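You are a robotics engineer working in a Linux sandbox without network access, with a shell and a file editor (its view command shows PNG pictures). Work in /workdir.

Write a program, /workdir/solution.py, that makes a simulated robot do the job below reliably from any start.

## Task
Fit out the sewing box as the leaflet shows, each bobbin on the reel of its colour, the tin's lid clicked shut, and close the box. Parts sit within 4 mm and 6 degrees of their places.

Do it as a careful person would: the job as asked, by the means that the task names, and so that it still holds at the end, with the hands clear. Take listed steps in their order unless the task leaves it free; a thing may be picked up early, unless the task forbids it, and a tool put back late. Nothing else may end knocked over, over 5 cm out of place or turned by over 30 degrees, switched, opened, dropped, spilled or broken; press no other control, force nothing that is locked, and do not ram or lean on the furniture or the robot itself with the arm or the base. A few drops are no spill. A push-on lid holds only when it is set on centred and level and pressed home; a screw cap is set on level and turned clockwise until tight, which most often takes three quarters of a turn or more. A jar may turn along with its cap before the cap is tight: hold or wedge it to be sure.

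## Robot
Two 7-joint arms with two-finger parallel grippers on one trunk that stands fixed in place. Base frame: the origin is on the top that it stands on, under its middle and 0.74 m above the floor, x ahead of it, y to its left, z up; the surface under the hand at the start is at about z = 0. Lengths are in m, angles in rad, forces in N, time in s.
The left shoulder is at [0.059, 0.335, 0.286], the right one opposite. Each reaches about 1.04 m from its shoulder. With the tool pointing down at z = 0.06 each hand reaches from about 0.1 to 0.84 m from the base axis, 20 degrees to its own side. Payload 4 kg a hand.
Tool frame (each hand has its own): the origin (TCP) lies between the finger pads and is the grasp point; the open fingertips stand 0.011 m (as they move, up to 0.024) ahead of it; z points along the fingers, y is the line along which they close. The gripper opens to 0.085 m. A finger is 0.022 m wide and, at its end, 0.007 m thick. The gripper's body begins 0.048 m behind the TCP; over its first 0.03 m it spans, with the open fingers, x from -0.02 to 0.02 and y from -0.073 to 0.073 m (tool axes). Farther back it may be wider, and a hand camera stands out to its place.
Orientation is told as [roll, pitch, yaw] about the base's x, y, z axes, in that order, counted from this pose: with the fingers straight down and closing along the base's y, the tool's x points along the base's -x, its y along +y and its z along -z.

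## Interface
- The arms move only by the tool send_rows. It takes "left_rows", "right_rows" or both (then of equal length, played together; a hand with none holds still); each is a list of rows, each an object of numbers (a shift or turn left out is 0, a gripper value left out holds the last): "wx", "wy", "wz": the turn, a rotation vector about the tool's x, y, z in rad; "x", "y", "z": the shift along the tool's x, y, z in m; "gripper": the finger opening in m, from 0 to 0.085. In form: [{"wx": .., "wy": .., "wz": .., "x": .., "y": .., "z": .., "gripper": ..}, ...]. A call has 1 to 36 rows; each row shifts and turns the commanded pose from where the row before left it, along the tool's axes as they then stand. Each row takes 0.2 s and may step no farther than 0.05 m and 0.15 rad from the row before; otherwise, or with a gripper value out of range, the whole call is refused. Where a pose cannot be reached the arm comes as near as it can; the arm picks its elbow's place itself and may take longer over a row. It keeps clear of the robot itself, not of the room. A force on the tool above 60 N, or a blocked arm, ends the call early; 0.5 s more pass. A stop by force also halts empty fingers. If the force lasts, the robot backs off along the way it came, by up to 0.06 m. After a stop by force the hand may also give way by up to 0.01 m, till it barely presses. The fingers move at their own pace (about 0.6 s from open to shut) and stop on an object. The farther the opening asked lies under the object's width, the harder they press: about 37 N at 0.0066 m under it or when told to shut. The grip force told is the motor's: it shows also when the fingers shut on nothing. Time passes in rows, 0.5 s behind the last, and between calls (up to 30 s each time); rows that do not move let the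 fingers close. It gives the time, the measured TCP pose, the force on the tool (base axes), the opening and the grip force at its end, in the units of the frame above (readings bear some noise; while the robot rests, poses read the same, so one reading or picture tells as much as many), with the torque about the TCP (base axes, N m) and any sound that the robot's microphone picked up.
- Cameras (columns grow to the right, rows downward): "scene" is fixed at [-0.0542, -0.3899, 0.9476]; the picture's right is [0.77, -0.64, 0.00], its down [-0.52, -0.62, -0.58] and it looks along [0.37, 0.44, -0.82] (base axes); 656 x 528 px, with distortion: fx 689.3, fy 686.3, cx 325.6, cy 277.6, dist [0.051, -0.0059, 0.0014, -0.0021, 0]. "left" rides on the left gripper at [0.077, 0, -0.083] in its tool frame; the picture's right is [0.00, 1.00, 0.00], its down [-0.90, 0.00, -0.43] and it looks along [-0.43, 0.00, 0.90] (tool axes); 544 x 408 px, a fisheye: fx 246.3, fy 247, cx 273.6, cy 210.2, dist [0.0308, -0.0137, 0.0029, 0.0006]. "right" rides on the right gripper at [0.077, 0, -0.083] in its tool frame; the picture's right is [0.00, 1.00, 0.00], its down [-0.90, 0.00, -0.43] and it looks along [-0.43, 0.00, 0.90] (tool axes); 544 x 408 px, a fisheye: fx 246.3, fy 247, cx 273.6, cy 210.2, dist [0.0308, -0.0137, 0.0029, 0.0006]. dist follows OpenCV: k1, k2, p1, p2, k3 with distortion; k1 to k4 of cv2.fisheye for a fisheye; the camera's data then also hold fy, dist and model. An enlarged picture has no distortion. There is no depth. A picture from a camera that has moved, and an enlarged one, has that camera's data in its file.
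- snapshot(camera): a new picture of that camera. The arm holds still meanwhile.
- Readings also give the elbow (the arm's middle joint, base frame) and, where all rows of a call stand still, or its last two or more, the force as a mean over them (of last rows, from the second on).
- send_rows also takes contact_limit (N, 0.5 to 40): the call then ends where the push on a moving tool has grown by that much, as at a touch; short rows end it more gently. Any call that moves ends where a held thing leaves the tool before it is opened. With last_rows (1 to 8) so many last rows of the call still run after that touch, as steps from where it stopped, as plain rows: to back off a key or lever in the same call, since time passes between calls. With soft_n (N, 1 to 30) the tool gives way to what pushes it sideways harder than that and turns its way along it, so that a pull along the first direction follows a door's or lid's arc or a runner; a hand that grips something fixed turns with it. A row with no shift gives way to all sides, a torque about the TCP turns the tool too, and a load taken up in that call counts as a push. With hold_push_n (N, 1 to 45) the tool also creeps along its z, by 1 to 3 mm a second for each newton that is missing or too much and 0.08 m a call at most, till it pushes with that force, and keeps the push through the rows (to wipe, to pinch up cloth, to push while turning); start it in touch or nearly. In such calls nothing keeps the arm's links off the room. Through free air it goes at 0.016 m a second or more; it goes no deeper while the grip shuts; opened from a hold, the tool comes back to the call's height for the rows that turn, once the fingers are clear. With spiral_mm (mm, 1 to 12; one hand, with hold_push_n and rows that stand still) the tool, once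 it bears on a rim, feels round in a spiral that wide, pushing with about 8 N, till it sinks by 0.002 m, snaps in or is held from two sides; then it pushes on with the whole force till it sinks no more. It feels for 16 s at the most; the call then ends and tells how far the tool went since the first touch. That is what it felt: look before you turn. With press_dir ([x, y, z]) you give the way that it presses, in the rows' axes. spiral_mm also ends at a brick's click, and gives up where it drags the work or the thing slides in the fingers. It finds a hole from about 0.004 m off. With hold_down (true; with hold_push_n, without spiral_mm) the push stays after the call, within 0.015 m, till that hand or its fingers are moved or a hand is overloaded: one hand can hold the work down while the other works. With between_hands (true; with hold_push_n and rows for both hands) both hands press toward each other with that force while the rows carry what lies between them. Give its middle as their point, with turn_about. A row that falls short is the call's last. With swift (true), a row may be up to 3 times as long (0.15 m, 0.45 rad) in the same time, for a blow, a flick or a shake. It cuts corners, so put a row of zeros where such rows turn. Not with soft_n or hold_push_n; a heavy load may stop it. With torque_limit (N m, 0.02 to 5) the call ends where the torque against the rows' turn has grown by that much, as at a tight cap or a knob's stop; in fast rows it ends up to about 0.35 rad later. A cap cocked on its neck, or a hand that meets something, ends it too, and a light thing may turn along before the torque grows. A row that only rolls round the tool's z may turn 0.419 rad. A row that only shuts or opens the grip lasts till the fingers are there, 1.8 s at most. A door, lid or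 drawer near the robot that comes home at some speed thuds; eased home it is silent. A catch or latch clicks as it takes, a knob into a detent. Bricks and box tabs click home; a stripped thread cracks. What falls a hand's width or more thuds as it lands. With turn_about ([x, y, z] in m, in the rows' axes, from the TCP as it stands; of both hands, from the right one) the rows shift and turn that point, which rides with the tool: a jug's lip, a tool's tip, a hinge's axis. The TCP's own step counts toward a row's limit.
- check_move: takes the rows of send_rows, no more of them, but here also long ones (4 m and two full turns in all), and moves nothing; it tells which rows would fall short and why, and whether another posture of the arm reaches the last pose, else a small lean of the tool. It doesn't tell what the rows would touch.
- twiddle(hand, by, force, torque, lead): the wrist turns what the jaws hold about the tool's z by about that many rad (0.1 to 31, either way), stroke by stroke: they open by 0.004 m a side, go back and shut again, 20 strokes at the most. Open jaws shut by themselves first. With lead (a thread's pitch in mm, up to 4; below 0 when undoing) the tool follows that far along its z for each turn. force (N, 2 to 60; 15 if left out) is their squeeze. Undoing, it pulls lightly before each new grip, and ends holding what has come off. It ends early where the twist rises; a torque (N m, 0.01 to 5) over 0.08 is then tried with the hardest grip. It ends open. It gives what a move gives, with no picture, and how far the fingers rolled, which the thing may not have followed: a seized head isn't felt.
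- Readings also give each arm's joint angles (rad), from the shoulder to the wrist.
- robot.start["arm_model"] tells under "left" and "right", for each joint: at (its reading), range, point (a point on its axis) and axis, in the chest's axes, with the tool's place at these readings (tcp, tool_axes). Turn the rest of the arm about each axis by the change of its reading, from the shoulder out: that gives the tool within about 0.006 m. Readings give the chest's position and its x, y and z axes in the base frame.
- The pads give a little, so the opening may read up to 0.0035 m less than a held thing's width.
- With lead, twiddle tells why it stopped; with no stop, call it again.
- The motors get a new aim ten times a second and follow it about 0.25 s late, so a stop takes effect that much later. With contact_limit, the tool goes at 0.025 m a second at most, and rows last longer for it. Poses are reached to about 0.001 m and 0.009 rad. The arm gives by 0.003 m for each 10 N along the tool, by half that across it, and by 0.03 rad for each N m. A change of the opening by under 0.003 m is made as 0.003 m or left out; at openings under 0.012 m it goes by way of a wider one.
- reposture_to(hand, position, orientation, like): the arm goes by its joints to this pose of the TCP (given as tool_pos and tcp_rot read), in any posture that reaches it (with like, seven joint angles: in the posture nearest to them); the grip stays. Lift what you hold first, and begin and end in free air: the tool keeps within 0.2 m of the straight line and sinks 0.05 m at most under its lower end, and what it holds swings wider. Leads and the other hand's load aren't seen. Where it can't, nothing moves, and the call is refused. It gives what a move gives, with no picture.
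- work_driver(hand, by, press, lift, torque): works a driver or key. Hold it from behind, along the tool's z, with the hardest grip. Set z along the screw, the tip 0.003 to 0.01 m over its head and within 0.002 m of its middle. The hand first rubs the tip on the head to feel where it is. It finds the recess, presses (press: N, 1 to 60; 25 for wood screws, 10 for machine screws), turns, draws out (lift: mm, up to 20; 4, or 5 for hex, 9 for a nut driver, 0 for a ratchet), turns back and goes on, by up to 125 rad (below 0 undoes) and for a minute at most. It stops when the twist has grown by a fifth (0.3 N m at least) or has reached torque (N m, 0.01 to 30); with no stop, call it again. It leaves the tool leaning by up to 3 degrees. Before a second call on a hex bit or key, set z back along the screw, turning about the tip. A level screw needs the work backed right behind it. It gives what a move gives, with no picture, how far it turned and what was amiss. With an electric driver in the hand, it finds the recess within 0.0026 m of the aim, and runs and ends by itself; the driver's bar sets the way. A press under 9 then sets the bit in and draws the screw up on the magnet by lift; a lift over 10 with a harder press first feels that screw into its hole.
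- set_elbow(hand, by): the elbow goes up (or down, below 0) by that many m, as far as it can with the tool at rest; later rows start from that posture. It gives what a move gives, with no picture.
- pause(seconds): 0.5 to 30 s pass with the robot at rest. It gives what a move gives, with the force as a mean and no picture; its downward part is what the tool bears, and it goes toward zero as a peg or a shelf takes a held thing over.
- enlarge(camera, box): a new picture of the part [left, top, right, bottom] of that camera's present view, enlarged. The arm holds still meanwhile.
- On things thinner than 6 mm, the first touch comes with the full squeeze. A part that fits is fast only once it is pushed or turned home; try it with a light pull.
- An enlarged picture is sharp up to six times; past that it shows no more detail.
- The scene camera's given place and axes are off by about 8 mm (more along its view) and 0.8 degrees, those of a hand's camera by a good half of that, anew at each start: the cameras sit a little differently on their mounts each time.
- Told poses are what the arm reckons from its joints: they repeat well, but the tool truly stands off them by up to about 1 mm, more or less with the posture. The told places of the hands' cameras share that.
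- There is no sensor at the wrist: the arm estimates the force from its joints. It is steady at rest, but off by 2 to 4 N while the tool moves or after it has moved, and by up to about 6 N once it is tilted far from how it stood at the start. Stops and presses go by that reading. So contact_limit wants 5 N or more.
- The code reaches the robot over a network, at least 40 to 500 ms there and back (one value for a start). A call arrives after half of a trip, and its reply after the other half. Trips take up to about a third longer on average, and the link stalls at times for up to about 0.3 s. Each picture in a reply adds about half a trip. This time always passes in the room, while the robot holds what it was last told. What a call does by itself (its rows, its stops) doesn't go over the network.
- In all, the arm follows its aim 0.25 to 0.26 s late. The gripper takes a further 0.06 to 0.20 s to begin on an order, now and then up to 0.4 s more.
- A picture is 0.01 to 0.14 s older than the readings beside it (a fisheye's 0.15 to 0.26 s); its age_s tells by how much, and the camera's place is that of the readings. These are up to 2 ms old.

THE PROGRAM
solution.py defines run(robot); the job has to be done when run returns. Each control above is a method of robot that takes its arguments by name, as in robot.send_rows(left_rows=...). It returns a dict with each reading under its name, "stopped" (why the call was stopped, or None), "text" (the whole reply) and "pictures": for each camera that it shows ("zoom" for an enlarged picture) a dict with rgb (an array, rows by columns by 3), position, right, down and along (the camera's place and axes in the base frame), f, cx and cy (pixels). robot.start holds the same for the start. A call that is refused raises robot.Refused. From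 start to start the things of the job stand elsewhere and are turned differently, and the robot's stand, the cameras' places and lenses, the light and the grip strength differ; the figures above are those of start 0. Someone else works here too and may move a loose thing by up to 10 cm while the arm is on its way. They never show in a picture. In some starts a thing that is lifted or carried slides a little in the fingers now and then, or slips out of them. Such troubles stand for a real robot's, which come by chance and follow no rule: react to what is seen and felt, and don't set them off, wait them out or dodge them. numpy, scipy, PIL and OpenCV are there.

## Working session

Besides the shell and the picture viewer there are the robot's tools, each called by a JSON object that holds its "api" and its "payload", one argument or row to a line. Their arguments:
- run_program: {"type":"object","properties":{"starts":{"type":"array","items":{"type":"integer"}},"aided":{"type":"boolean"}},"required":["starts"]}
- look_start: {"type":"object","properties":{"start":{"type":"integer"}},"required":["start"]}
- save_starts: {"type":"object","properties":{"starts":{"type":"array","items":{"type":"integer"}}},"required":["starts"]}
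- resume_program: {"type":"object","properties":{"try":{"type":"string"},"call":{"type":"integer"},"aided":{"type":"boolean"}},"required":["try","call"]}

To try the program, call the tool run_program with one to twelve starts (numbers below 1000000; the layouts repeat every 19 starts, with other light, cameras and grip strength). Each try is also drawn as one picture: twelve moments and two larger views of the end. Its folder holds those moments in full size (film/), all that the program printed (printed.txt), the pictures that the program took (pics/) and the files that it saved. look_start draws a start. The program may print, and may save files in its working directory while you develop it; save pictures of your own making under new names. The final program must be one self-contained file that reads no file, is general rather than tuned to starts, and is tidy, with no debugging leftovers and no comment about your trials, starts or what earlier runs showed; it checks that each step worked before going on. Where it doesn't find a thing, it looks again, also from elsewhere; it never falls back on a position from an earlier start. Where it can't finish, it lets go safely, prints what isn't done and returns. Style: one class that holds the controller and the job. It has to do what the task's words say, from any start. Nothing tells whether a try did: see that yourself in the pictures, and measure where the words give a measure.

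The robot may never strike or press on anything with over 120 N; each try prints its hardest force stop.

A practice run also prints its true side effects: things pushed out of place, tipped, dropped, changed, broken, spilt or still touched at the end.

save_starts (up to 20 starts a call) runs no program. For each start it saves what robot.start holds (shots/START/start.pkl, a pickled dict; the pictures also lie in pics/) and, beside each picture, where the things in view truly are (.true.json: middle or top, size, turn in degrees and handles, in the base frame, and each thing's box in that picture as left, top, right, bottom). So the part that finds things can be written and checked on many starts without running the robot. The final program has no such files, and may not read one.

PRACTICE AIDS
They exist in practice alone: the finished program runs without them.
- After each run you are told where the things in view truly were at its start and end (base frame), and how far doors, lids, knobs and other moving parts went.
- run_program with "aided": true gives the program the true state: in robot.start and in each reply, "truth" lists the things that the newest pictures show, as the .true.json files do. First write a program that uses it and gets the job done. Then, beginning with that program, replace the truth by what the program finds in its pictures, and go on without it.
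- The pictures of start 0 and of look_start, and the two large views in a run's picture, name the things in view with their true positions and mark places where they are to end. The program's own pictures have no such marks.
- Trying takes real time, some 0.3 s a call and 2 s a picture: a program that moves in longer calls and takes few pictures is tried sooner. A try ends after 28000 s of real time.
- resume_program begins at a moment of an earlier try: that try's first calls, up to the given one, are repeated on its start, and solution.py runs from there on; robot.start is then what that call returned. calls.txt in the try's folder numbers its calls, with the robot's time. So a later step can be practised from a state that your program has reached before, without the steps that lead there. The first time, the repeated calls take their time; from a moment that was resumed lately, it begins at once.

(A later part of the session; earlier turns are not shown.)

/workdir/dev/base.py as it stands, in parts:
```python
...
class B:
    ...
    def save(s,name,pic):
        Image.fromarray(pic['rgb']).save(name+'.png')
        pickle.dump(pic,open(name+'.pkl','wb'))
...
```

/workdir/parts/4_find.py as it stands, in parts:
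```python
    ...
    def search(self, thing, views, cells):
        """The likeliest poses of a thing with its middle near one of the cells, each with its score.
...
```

View /tmp/a.png

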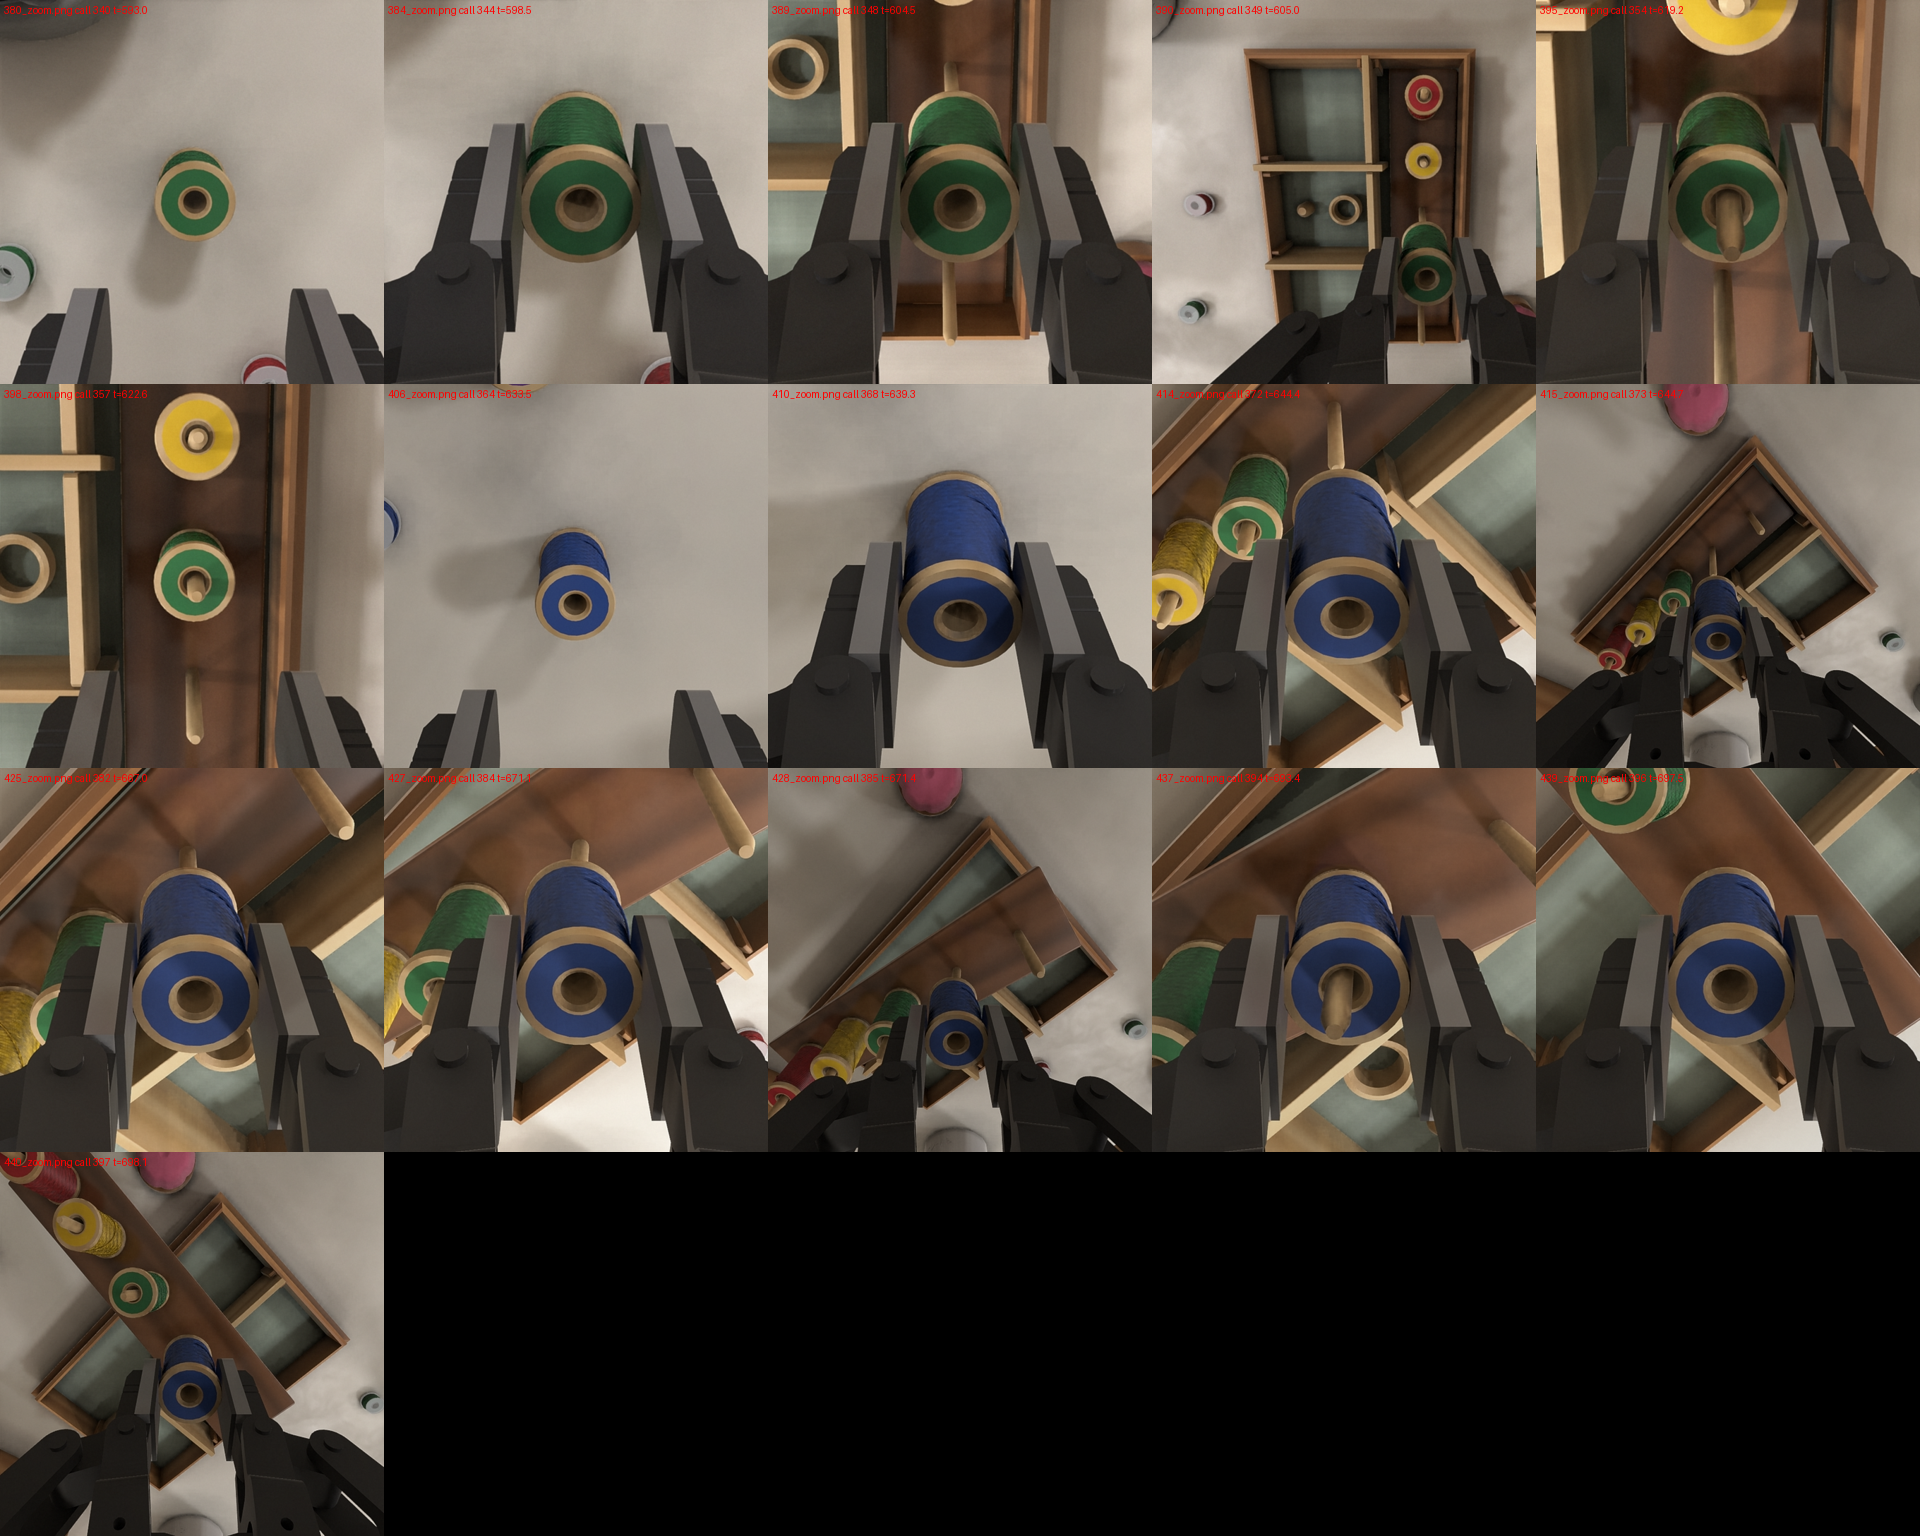

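```bash
cd /workdir; python3 - <<'EOF'
from PIL import Image
ims=[Image.open(f'runs/039_start108/pics/{n}_zoom.png').convert('RGB') for n in (414,425,427,437)]
print([i.size for i in ims])
im=Image.new('RGB',(1600,1600))
for k,a in enumerate(ims): im.paste(a.resize((800,800),Image.LANCZOS),((k%2)*800,(k//2)*800))
im.save('/tmp/a.png')
EOF
for n in 410 414 415 425 427 437 439; do cat runs/039_start108/pics/${n}_zoom.json; echo; done; cat parts/1_shapes.py; cat parts/5_move.py
```

```text
[(544, 544), (544, 544), (544, 544), (544, 544)]
{"position": [0.1592, -0.1871, 0.1341], "right": [-0.9666, 0.2561, -0.0063], "down": [0.2283, 0.8725, 0.432], "along": [0.1161, 0.4162, -0.9018], "f": 810.5, "cx": 235.5, "cy": 137.3, "age_s": 0.198}
{"position": [0.4099, 0.1062, 0.2391], "right": [-0.5639, -0.8259, -0.0072], "down": [-0.7479, 0.5069, 0.4286], "along": [-0.3503, 0.247, -0.9035], "f": 809.9, "cx": 239.5, "cy": 133.6, "age_s": 0.181}
{"position": [0.4099, 0.1059, 0.239], "right": [-0.5649, -0.8252, -0.0071], "down": [-0.7472, 0.5078, 0.4287], "along": [-0.3501, 0.2475, -0.9034], "f": 358.6, "cx": 241.9, "cy": 277.3, "age_s": 0.193}
{"position": [0.4104, 0.1043, 0.1833], "right": [-0.5655, -0.8247, -0.006], "down": [-0.7461, 0.5084, 0.43], "along": [-0.3515, 0.2477, -0.9028], "f": 809.9, "cx": 239.5, "cy": 133.6, "age_s": 0.177}
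{"position": [0.4102, 0.1044, 0.2642], "right": [-0.5659, -0.8245, -0.005], "down": [-0.7453, 0.509, 0.4304], "along": [-0.3524, 0.2473, -0.9026], "f": 806.8, "cx": 239.4, "cy": 122.8, "age_s": 0.177}
{"position": [0.3998, 0.1148, 0.1927], "right": [-0.5628, -0.8265, 0.0081], "down": [-0.7842, 0.537, 0.3109], "along": [-0.2613, 0.1686, -0.9504], "f": 806.8, "cx": 239.4, "cy": 122.8, "age_s": 0.184}
{"position": [0.3981, 0.1143, 0.2727], "right": [-0.5635, -0.8261, -0.0007], "down": [-0.7835, 0.5342, 0.3172], "along": [-0.2617, 0.1793, -0.9483], "f": 806.8, "cx": 239.4, "cy": 122.8, "age_s": 0.206}
PEGS = (90, 45, 0, -45, -90)
GUIDES = ([block(8 + s * 2.9, 8 + s * 8, t * 114.2, t * 120, 8, 32) for s in (-1, 1) for t in (-1, 1)]
          + [block(-80, -74.2, t * 40 + s * 2.9, t * 40 + s * 8, 8, 32) for s in (-1, 1) for t in (-1, 1)])
BOX = shape(
    [block(-88, 88, -128, 128, 0, 8.3), *walls(80, 120, 11, 1.7, 22), *walls(80, 120, 5.2, 8, 32),
     *walls(80, 120, 2.2, 8, 36), *GUIDES, drum(13.5, 8, 18, -20), drum(6, 8, 20, -56), drum(5, 20, 23, -56)],
    [rectangle(*size, 8) for size in ((91, 131, 1.7), (91, 131, 22), (85.2, 125.2, 22), (85.2, 125.2, 32),
                                      (82.2, 122.2, 36), (80, 120, 36), (80, 120, 8.3))]
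    + [circle(13.5, 20, -20), circle(9.3, 18, -20), circle(3.4, 23, -56)],
    [(-20, 0, 13.5, 8.3, 13.5, 20), (-56, 0, 6, 8.3, 6, 19)])
LID = shape(
    [block(-91, 91, -131, 131, 0, 63), block(-78, 78, -119, 119, 63, 67), block(-8, 8, -50, 50, 87, 100.5)],
    [rectangle(91, 131, 0), rectangle(91, 131, 63), rectangle(78, 119, 67), rectangle(8, 50.5, 100.5, 3)]
    + [line((x, y, 0), (x, y, 63)) for x in (-91, 91) for y in (-131, 131)])
LONG_DIVIDER = shape(
    [block(-2.5, 2.5, -119.5, 119.5, 0, 20), block(-2.5, 2.5, -37, 37, 0, 40),
     block(-2.5, 2.5, 43, 119.5, 0, 40), block(-2.5, 2.5, -119.5, -43, 0, 40)],
    [loop([(x, y, z) for y, z in ((-119.5, 0), (-119.5, 40), (-43, 40), (-43, 20), (-37, 20), (-37, 40), (37, 40),
                                  (37, 20), (43, 20), (43, 40), (119.5, 40), (119.5, 0))], 4) for x in (-2.5, 2.5)]
    + [line((-2, y, z), (2, y, z), 1) for y, z in product((-119.5, -43, -37, 37, 43, 119.5), (40,))])
SHORT_DIVIDER = shape(
    [block(-2.5, 2.5, -49, 49, 21, 40), block(-2.5, 2.5, -49, 35.3, 0, 40), block(-2.5, 2.5, 41.1, 49, 0, 40)],
    [loop([(x, y, z) for y, z in ((-49, 0), (-49, 40), (49, 40), (49, 0), (41.1, 0), (41.1, 21), (35.3, 21),
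                                  (35.3, 0))], 3) for x in (-2.5, 2.5)]
    + [line((-2, y, z), (2, y, z), 1) for y, z in product((-49, 49), (0, 40))])
LONG_NOTCHES, SHORT_NOTCH = (
    shape(divider.solids / MM, [line((x, y, z), (x, y, z + 20), 1) for x, y in product((-2.5, 2.5), sides)])
    for divider, sides, z in ((LONG_DIVIDER, (-43, -37, 37, 43), 20), (SHORT_DIVIDER, (35.3, 41.1), 0)))
RACK = shape([block(-17, 17, -33, 33, -6, 16)])
RAIL = shape(
    [block(-28, 28, -118.5, 118.5, 0, 6.4), *(drum(2.75, 6, 67.5, 0, y) for y in PEGS)],
    [rectangle(28, 118.5, 0), rectangle(28, 118.5, 6.4)],
    [(0, y, *flank) for y in PEGS for flank in ((2.75, 6.4, 2.75, 63.5), (2.75, 63.5, 1.5, 67.7))])
REEL = turned([(12.9, 0), (12.9, 3.1), (12.1, 3.1), (12.1, 40.7), (12.9, 40.7), (12.9, 43.8)],
              [(12.1, 3.1), (12.9, 40.7), *product((12.9, 10.7, 5.45), (0, 43.8))])
BOBBIN = turned([(10, 0), (10, 1.4), (9.4, 1.4), (9.4, 10.2), (10, 10.2), (10, 11.3)],
                [(10, 0.3), (9.4, 1.4), (10, 11.3), (3.15, 11.3), (3.15, 0)])
NEEDLE_CASE = turned([(8.9, 0), (8.9, 51.5), (6, 55.3), (2, 57.3)],
                     [(8.9, 0), (8.9, 37), (8.9, 41)], (8.9, 51.5, 57.5))
THIMBLE = turned([(9.6, 0), (9.6, 2), (8.9, 4), (7.9, 17.5), (5, 21.4)],
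                 [(9.6, 0), (7.6, 0), (5.4, 21.4)], (8, 17.5, 22.5))
CUSHION = turned([(22.5, 0), (23.2, 17), (22.5, 20), (22.2, 25), (18, 32), (11, 35.5), (3, 37)],
                 [(22.5, 0), (22.5, 19.7)], (22.5, 25, 37.5))
TIN = turned([(23.5, 0), (23.5, 21), (21.5, 21), (21.5, 27)], [(23.5, 0), (23.5, 21), (21.5, 27), (20.3, 27)])
TIN_LID = turned([(25.1, 0), (25.1, 10.5), (23.2, 13.2)], [(25.1, 0), (22.5, 0), (23.2, 13.2), (19.1, 13.2)])
SHEET = shape([block(0, 2, -210, 210, 0, 300)],
              [loop([(0, -210, 5), (0, 210, 5), (0, 210, 302), (0, -210, 302)], 10)])
TRUNK = shape([drum(52, 0, 55), block(-50, 50, -38, 38, 50, 85), block(-110, 75, -27, 27, 85, 104),
               block(-80, 15, -16, 16, 100, 900), drum(47, 0, 700, 60, 330), drum(47, 0, 700, 60, -330)])

# Colours against the bare table: log ratios of brightness, red to green and green to blue.
THREADS = {  # the thread, a reel's label, a bobbin's flange
    "red": ((-1.2, 0.9, -0.03), (-0.7, 0.76, 0.1), (0.05, 0.01, -0.09)),
    "yellow": ((-0.85, 0.18, 1.0), (-0.25, 0.15, 0.72), (0.05, -0.015, -0.015)),
    "green": ((-1.3, -0.49, 0.36), (-0.7, -0.33, 0.36), (0.05, -0.08, -0.065)),
    "blue": ((-1.3, -0.21, -0.5), (-0.55, -0.13, -0.45), (0.05, -0.06, -0.11)),
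    "purple": ((-1.05, 0.31, -0.62), (-0.5, 0.27, -0.4), (0.05, -0.04, -0.125))}
TABLE, FELT, GINGHAM, STEEL = (-0.1, 0.005, 0.01), (-0.15, -0.1, 0.01), (-0.22, -0.05, -0.09), (-0.25, 0.04, 0.055)
OAK, WALNUT, BEECH = (-0.68, 0.27, 0.28), (-0.75, 0.26, 0.19), (-0.4, 0.16, 0.22)
MIRRORED_WOOD = (-0.55, 0.12, 0.21)  # how steel shows in the box
PINK, TEAL, CREAM = (-0.32, 0.63, -0.28), (-0.85, -0.52, -0.04), (0, 0.035, 0.09)


    # Moving

    def tool(self, hand):
        return tool_at([*self.state[f"{hand}_tool_pos"], *self.state[f"{hand}_tcp_rot"]])

    def opening(self, hand):
        return self.state[f"{hand}_gripper_width"]

    def pose(self, hand):
        tool = self.tool(hand)
        return pose_of(tool, middle_yaw(hand, tool) - SIDE[hand] * self.state[f"{hand}_joint angles"][6])

    def rows(self, hand, way, length, angle):
        tools = [tool_at(pose) for pose in steps([self.aimed[hand], *way], length, angle)]
        changes = [inv(a) @ b for a, b in zip(tools, tools[1:])]
        return [dict(zip(ROW, map(float, [*change[:3, 3], *Rotation.from_matrix(change[:3, :3]).as_rotvec()])))
                for change in changes]

    def send(self, hand, rows, goal=None, **options):
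        """Plays rows that lead to the goal; returns why the robot stopped, if it did.

        The arm meets its aim only roughly, so a small difference between the two counts but in part.
        """
        self.state = self.robot.send_rows(**{f"{hand}_rows": rows}, **options)
        self.dbg('send', hand, len(rows), options)  #dbg
        self.aimed[hand] = self.pose(hand)
        self.clicked |= "snap" in self.state["text"] or "click" in self.state["text"]
        if goal is not None:
            miss = goal - self.aimed[hand]
            miss[2] *= not self.state["stopped"]
            self.aimed[hand] += 0.7 * np.clip(miss, -ROUGH, ROUGH)
        if self.held:
            self.held.thing.pose = self.tool(self.held.hand) @ self.held.grip
            if self.opening(self.held.hand) < self.held.opening / 2:
                thing, self.held = self.held.thing, None
                raise self.lose(thing, "has slipped out of the fingers")
        return self.state["stopped"]

    def move(self, hand, way, length=0.04, opening=None):
        """Follows a way through free air and comes to rest."""
        poses = steps([self.aimed[hand], *way], length, 0.13)[1:]
        for first in range(0, len(poses), 35):
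            piece = poses[first:first + 35]
            rows = self.rows(hand, piece, 1, 1) + [STILL]
            if opening is not None:
                rows[0]["gripper"] = float(opening)
            if self.send(hand, rows, piece[-1]):
                raise RuntimeError(f"the {hand} arm was stopped: {self.state['stopped']}")
            if norm(self.pose(hand)[:3] - piece[-1][:3]) > 0.012:
                raise RuntimeError(f"the {hand} arm fell short of its goal")

    def draw_back(self, hand):
        """Draws a hand back along its fingers, as far as the arm goes."""
        self.send(hand, self.rows(hand, [backed(self.aimed[hand], HOVER)], 0.015, 1) + [STILL])

    def feel(self, hand, goal, length, force=7):
        """Goes to a pose in steps of this length; returns whether it touched something on the way."""
        rows = self.rows(hand, [goal], max(length, norm((goal - self.aimed[hand])[:3]) / 34), 0.05)
        return bool(self.send(hand, rows + [STILL], goal, contact_limit=force))

    def push_down(self, hand, force):
        """Presses straight down. The arm gives outward as it does, so the press is aimed a little at its shoulder."""
        way = frame(pitch=0.22, yaw=arm(hand, self.tool(hand))[0])[:3, 2]
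        self.send(hand, [STILL] * 3, self.aimed[hand] - UP, hold_push_n=force,
                  press_dir=(-way @ self.tool(hand)[:3, :3]).tolist())

    def set_fingers(self, hand, opening):
        self.send(hand, [{"gripper": float(np.clip(opening, 0, 0.085))}, STILL], self.aimed[hand])

    def reaches(self, hand, way):
        """Asks the robot whether the arm can follow this way."""
        text = self.robot.check_move(**{f"{hand}_rows": self.rows(hand, way, 0.3, 1.0)[:36]})["text"]
        self.dbg('check', hand, text)  #dbg
        return "every row is in reach" in text

    def load(self, hand):
        return self.held if self.held and self.held.hand == hand else None

    def way_to(self, hand, goal):
        load = self.load(hand)
        way = self.route(hand, self.pose(hand), np.array(goal), self.obstacles(load and load.thing, hand), load)
        if way is None:
            raise RuntimeError(f"the {hand} hand has no clear way")
        return way

    def go(self, hand, goal, opening=None):
        """Takes a hand to a pose on a clear way; if the arm can't follow that or gets twisted, it starts afresh."""
        way = self.way_to(hand, goal)
        if self.reaches(hand, way):
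            self.move(hand, way, opening=opening)
            if self.load(hand) or not self.twisted(hand):
                return
        self.stand_ready(hand)
        self.move(hand, self.way_to(hand, goal), opening=opening)

    def travel(self, hand, goal, opening=None):
        self.park(OTHER[hand])
        self.go(hand, goal, opening)

    def parked(self, hand):
        return norm(self.pose(hand)[:3] - PARK[hand][:3]) < 0.02

    def twisted(self, hand):
        """Whether an arm has drifted far from its plain posture."""
        _, shoulder, upper_arm, _, forearm, wrist, _ = self.state[f"{hand}_joint angles"]
        return shoulder < -0.25 or abs(upper_arm) > 1.2 or abs(forearm) > 1.6 or wrist < 0

    def park(self, hand):
        """Takes an empty hand out of the way, and untwists its arm."""
        if not self.load(hand) and not self.parked(hand):
            self.go(hand, READY[hand])
            self.move(hand, [np.array(PARK[hand])])

    def stand_ready(self, hand):
        """Lifts a hand and gives its arm the plain posture, with the elbow up and the wrist unwound."""
        pose = self.aimed[hand] = self.pose(hand)
        self.send(hand, self.rows(hand, [pose + max(0, READY[hand][2] - pose[2]) * UP], 0.04, 1) + [STILL])
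        goal = np.array(READY[hand])
        bearing = arm(hand, tool_at(goal))[0]
        like = [-SIDE[hand] * bearing, 0.4, 0, 1.5, 0, 1.3, np.pi - SIDE[hand] * (goal[5] - bearing)]
        self.state = self.robot.reposture_to(hand=hand, position=goal[:3].tolist(), orientation=goal[3:].tolist(),
                                             like=[float(angle) for angle in like])
        self.aimed[hand] = self.pose(hand)
        self.dbg('send', hand, 'reposture', {})  #dbg
```

View /tmp/a.png

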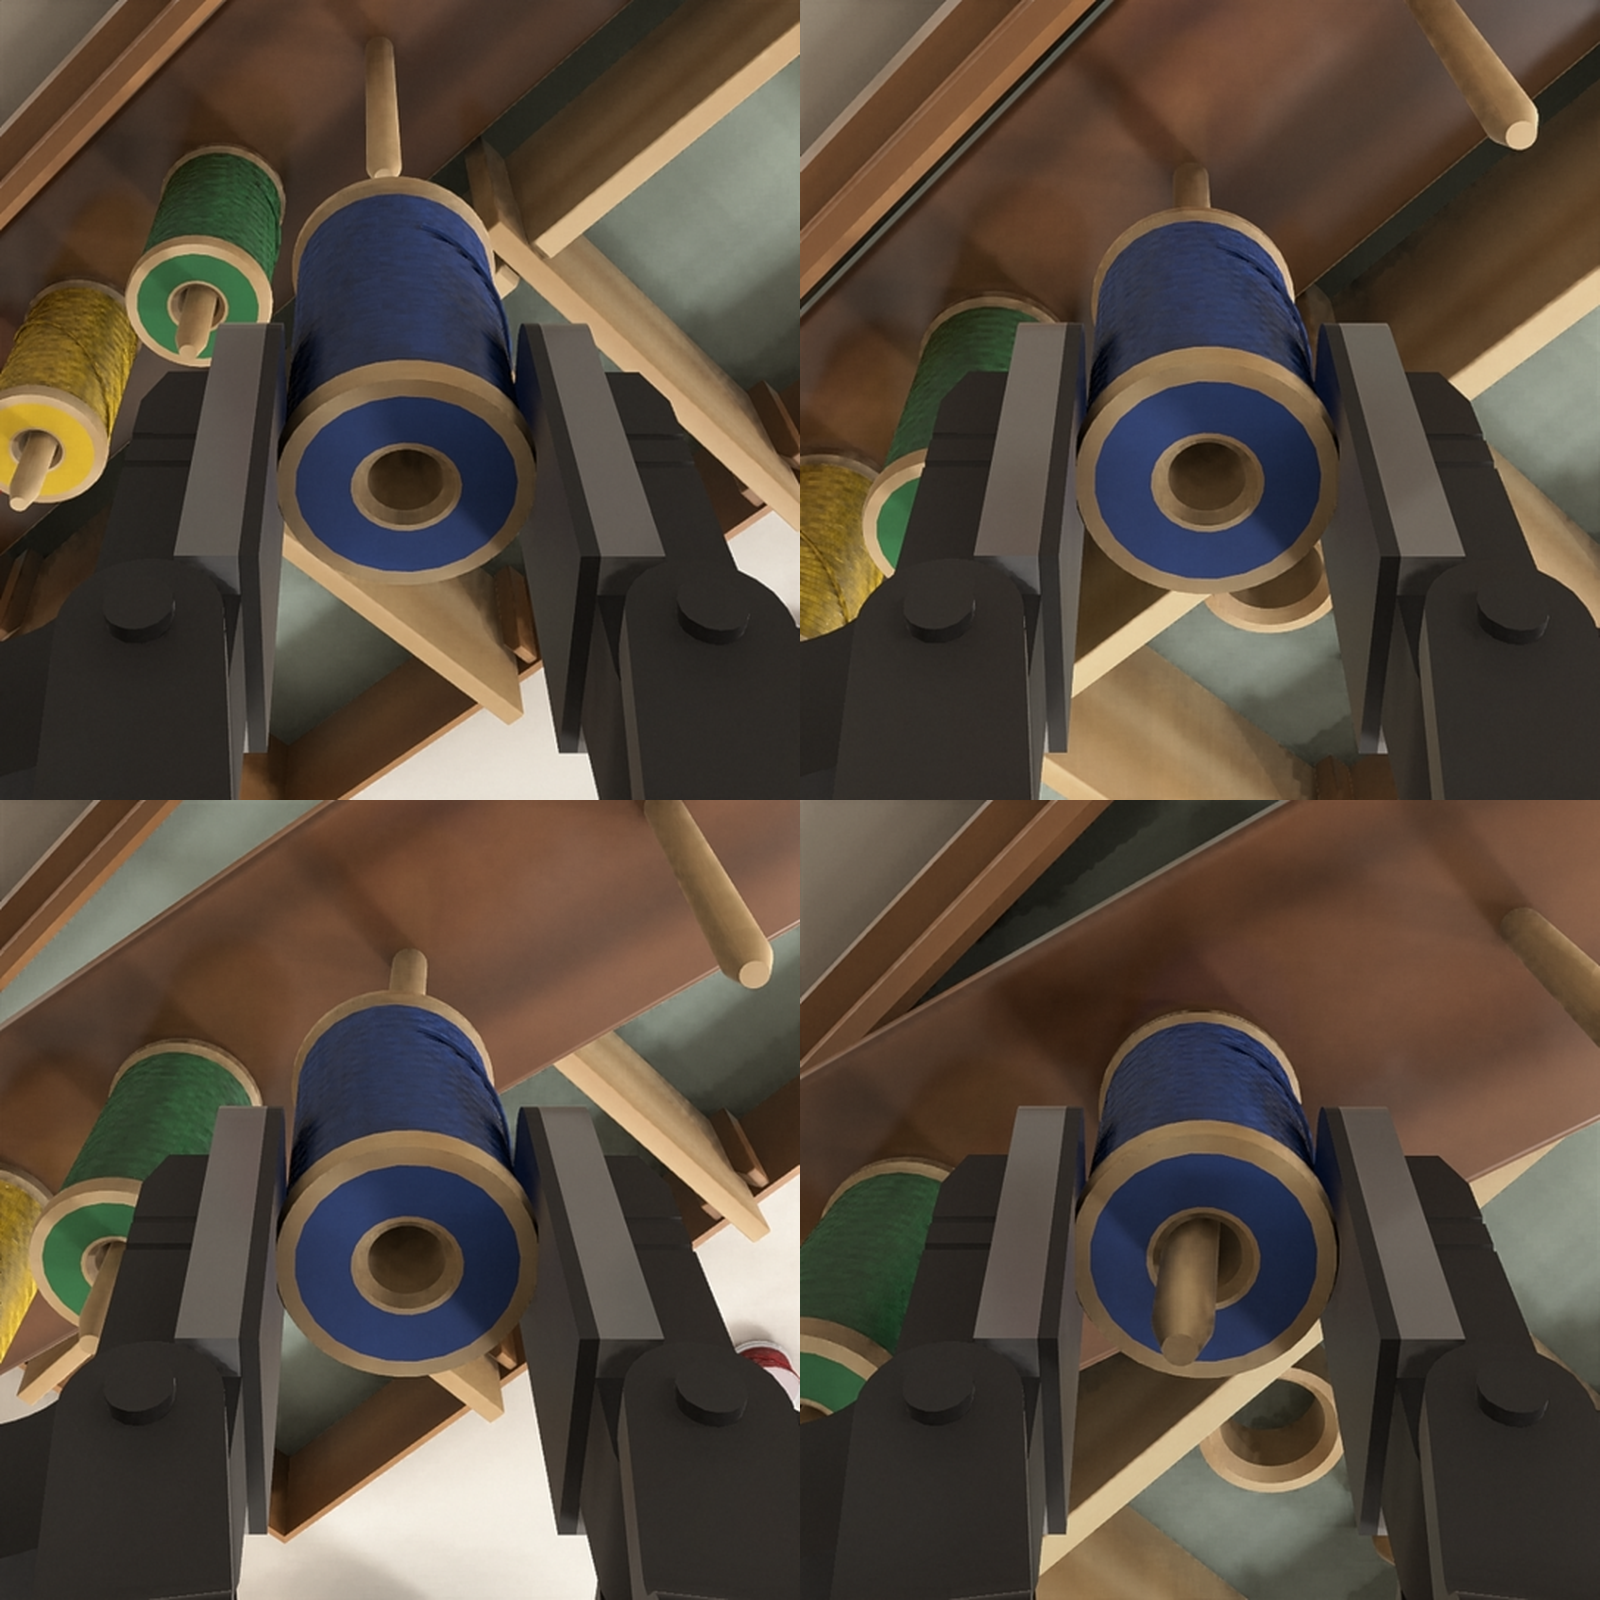

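```bash
cd /workdir; python3 - <<'EOF'
import glob,re,collections
tot=collections.Counter(); 
for f in sorted(glob.glob('runs/0[23]*/log.txt')):
    part=None; seq=[]
    for l in open(f):
        w=l.split()
        m=re.search(r'\bpart (.*)',l)
        if m: part=m.group(1).strip(); seq=[]
        if part and ('reel' in part or 'bobbin' in part):
            if ' lower ' in ' '+l or ' rise ' in ' '+l or ' grip ' in ' '+l:
                seq.append(l.strip())
            if ' rise ' in ' '+l:
                tot[part.split()[-1]]+=1
                r=float(re.search(r'rise (-?[\d.]+)',l).group(1))
                nl=sum('lower' in s for s in seq)
                if r>7 or nl>2:
                    print(f,part); print('   '+'\n   '.join(seq))
                seq=[]
print(tot)
EOF
```

```text
Counter()
```

```bash
cd /workdir; ls runs | tr '\n' ' ' | cut -c1-3000; echo; ls runs/*/log.txt | wc -l; f=$(ls runs/*/log.txt | tail -1); echo $f; grep -n -A40 "red reel" $f | sed -n 1,80p | cut -c1-170
```

```text
002_start0 003_start0 004_start0 005_start0 006_start0 007_start10 007_start11 007_start12 007_start4 008_start0 009_start0 010_start0 011_start0 012_start0 013_start1 013_start2 013_start3 013_start4 014_start2 014_start4 014_start5 015_start6 015_start7 015_start8 015_start9 016_start9 017_start1 017_start13 017_start14 017_start3 017_start6 017_start9 018_start6 019_start6 020_start1 020_start15 020_start16 020_start17 020_start3 020_start9 021_start18 021_start19 021_start21 021_start22 021_start23 021_start24 021_start26 021_start27 021_start29 021_start3 021_start30 021_start31 022_start30 024_start37 024_start38 024_start40 024_start41 024_start42 024_start44 025_start37 026_start28 026_start32 026_start33 026_start34 026_start56 026_start63 027_start35 027_start36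 027_start39 027_start43 027_start48 027_start49 028_start45 028_start46 028_start47 028_start50 028_start51 028_start67 029_start48 030_start48 031_start11 031_start12 031_start2 031_start4 031_start5 031_start7 032_start7 033_start20 033_start25 033_start52 033_start53 033_start54 033_start55 034_start57 034_start58 034_start59 034_start60 034_start61 034_start62 035_start64 035_start65 035_start66 035_start68 035_start69 035_start70 036_start71 036_start72 036_start73 036_start74 036_start87 036_start89 037_start75 037_start76 037_start77 037_start78 037_start79 037_start80 038_start81 038_start82 038_start83 038_start84 038_start85 038_start86 039_start106 039_start108 039_start88 039_start90 039_start91 039_start92 

109
runs/036_start89/log.txt
81:  round red reel 0.77 0.11 [ 0.0678 -0.1086]
82-  round needle case 0.76 0.47 [ 0.5495 -0.1378]
83-  round blue reel 0.76 0.09 [ 0.1777 -0.1131]
84-  round green reel 0.74 0.0 [0.1294 0.0913]
85-  round tin lid 0.62 0.16 [ 0.4463 -0.1355]
86-  round purple bobbin 0.62 0.4 [ 0.2877 -0.2351]
87-  round blue bobbin 0.55 0.28 [ 0.2454 -0.1474]
88-  round red bobbin 0.44 0.15 [0.1344 0.1564]
89-  round green bobbin 0.42 0.14 [0.1317 0.0429]
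90-  round yellow bobbin 0.33 0.14 [ 0.2861 -0.0914]
91-  round thimble 0.29 0.18 [0.4821 0.2762]
92-  check left ok
93-  check left ok
94-   [187.4] l 36  [ 0.2503 -0.2242  0.1098  0.005   0.      0.129 ] F [-1.2, 1.0, 1.2] w 0.0852 J [ 0.9  1.  -0.8  0.6]  
95-   [188.5] l 2  [ 0.2491 -0.2352  0.1094 -0.001   0.002  -0.002 ] F [-1.1, -0.6, 2.1] w 0.0852 J [ 0.9  1.  -0.8  0.7]  
96-  check left ok
97-  check left ok
98-   [195.5] l 26  [ 0.3261 -0.2353  0.1098  0.002  -0.002   3.1422] F [-2.4, -0.4, 1.6] w 0.0852 J [ 1.1  0.9 -0.1  0.1]  
99-  check left ok
100-  check left ok
101-   [199.2] l 10  [ 0.3072 -0.2011  0.11    0.002  -0.002   4.1922] F [-0.4, 0.0, 1.2] w 0.0852 J [ 1.2  0.8  0.2 -0.1]  
102-  survey1 3 views
103-  votes 45 [ 0.8  0.1  0.1  1.6 18.1]
104-  examined purple bobbin 0.32 0.58 [] 0.49 258 False [ 288. -236.    6.] 0.02
105-  votes 41 [ 0.6  0.1  0.1  1.  13.5]
106-  examined purple bobbin 0.23 0.57 [] 0.49 194 False [ 288. -236.    6.] 3.12
107-  examined purple bobbin 0.09 0.29 [] 0.23 220 False [ 285. -236.   11.] 2.08
108-  examined purple bobbin 0.08 0.24 [] 0.18 238 False [ 291. -235.   11.] 1.04
109-  examined purple bobbin 0.08 0.3 [] 0.22 217 False [ 291. -235.   11.] 2.08
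110-  check left ok
111-  check left ok
112-   [211.1] l 36  [ 0.5112 -0.1374  0.1101 -0.      0.002   0.005 ] F [-0.1, 1.0, 0.6] w 0.0852 J [ 0.5  1.1 -0.8  0.7]  
113-  check left ok
114-  check left ok
115-   [219.2] l 30  [ 0.583  -0.1187  0.1102  0.003  -0.002   3.6682] F [-1.0, -1.4, 1.4] w 0.0852 J [ 0.7  1.1 -0.1  0.1]  
116-  check left ok
117-  check left ok
118-   [224.9] l 19  [ 0.5497 -0.0993  0.1094  0.003   0.005   4.7072] F [-0.7, -0.6, 1.0] w 0.0852 J [ 0.8  1.   0.1 -0.1]  
119-  survey2 3 views
120-  votes 45 [29.4]
121-  examined needle case 0.39 0.6 [] 0.51 291 False [ 549. -137.   30.] 0.0
--
308:=== red reel t=462.4 real=493
309:  plan red reel left [ 0.067 -0.109  0.044  0.    -0.25   3.142] [ 0.32   0.282  0.059  0.    -0.25   4.122] 2.09
310-  routes 1 2
311-  check left ok
312-  check left ok
313-   [467.6] l 14  [ 0.0855 -0.1085  0.1197 -0.002  -0.248   3.138 ] F [-1.8, -0.4, 1.4] w 0.038 J [ 1.2  0.6 -0.2 -0.2]  
314:  fit#31 red reel [-0.6  0.1  0.   0.   0.   0. ] [0.82] at [  67.2 -108.6    0. ] -135.0
315-   [469.4] l 3  [ 0.0797 -0.1081  0.0972 -0.002  -0.248   3.138 ] F [-2.0, -0.4, 3.0] w 0.038 J [ 1.2  0.6 -0.2 -0.2]  
316-   [472.8] l 13 {'contac': 7} [ 0.0663 -0.1075  0.0436 -0.002  -0.248   3.138 ] F [-1.6, -0.4, 3.1] w 0.038 J [ 1.2  0.7 -0.2 -0.2]  
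317-   [474.1] l 2  [ 0.0664 -0.1076  0.0439  0.     -0.248   3.138 ] F [-1.5, -0.5, 3.5] w 0.026 J [ 1.2  0.7 -0.2 -0.2]  
318:  fit#32 red reel [-0.7  0.1  0.   0.   0.  -0. ] [0.69] at [  66.5 -107.5    0. ] -135.0
319-   [476.9] l 8  [ 0.0667 -0.1079  0.1334  0.     -0.248   3.138 ] F [-0.5, 0.6, 0.3] w 0.026 J [ 1.2  0.6 -0.2 -0.2]  
320-  check left ok
321-   [480.8] l 14  [ 0.3181  0.2828  0.1491  0.001  -0.246   4.1262] F [-0.7, 0.2, 1.8] w 0.026 J [ 0.2  0.2  0.3 -0.3]  
322:  fit#33 red reel [ 0.2 -0.  -0.4 -1.2  6.1  0. ] [0.74] at [318.4 283.4 105.6] -78.35
323-  grip 0.74 0.79 [0.3 0.4 0.4] [ 0.003 -0.005  0.   ]
324-  fit#34 box [-0.3  0.2 -0.8  0.   0.   0.2] [0.87] at [289.7 185.1  -0.7] -78.88
325-   [483.1] l 3  [ 0.3188  0.2834  0.1259  0.002  -0.248   4.1242] F [-0.2, 0.4, 2.1] w 0.026 J [ 0.2  0.3  0.3 -0.4]  
326-   [485.2] l 7 {'contac': 9} [ 0.3196  0.2824  0.1177  0.     -0.248   4.1172] F [-0.4, 0.7, 1.2] w 0.026 J [ 0.2  0.3  0.3 -0.4]  
327-  lower 60 [-0.2 -0.3  0.3  0.   0.  -1.7]
328-   [488.6] l 13  [ 0.3196  0.2824  0.1173  0.002  -0.248   4.1172] F [-0.1, 0.2, 1.1] w 0.026 J [ 0.2  0.3  0.3 -0.4]  
329-   [496.5] l 36 {'contac': 9} [ 0.3195  0.2825  0.0598  0.002  -0.248   4.1172] F [0.1, 0.7, 1.8] w 0.026 J [ 0.1  0.5  0.2 -0.6]  
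330-  lower 0 [-0.3 -0.2  1.9  2.   0.  -1.7]
331:  fit#35 red reel [ 0.5 -0.2 -0.4 -0.   6.1  0. ] [0.71] at [319.8 283.4  16.2] -78.87
332-  grip 0.71 0.76 [0.3 0.7 0.3] [ 0.004 -0.004  0.   ]
333-  rise 2.0 [-0.2 -0.2]
334-   [498.3] l 2  [ 0.3195  0.2824  0.0598  0.     -0.248   4.1172] F [0.3, 0.7, 1.8] w 0.0344 J [ 0.1  0.5  0.2 -0.6]  
335-   [500.4] l 7  [ 0.3306  0.2983  0.1378  0.002  -0.248   4.1152] F [-2.2, 0.3, 0.4] w 0.0344 J [ 0.1  0.3  0.3 -0.4]  
336:  fit#36 red reel [-0.7 -1.   0.   0.   0.  -0. ] [0.7] at [319.  281.9  14. ] -78.8
337-  placed [-0.9 -0.8  0. ]
338-=== yellow reel t=500.4 real=520
339-  plan yellow reel right [ 0.199 -0.009  0.042  0.     0.    -2.88 ] [ 0.328  0.239  0.056  0.     0.    -2.161] 1.13
340-  routes 1 1
341-  check left ok
342-   [508.1] l 29  [0.4213 0.2795 0.3796 0.007  0.002  0.801 ] F [-1.0, -0.6, 0.2] w 0.0344 J [ 0.1  0.1 -0.1  0. ]  
343-   [510.6] l 8  [0.3493 0.5196 0.35   0.003  0.004  1.201 ] F [-0.4, -1.3, 2.3] w 0.0344 J [-0.4  0.1  0.2 -0. ]  
344-  check right ok
345-  check right ok
```

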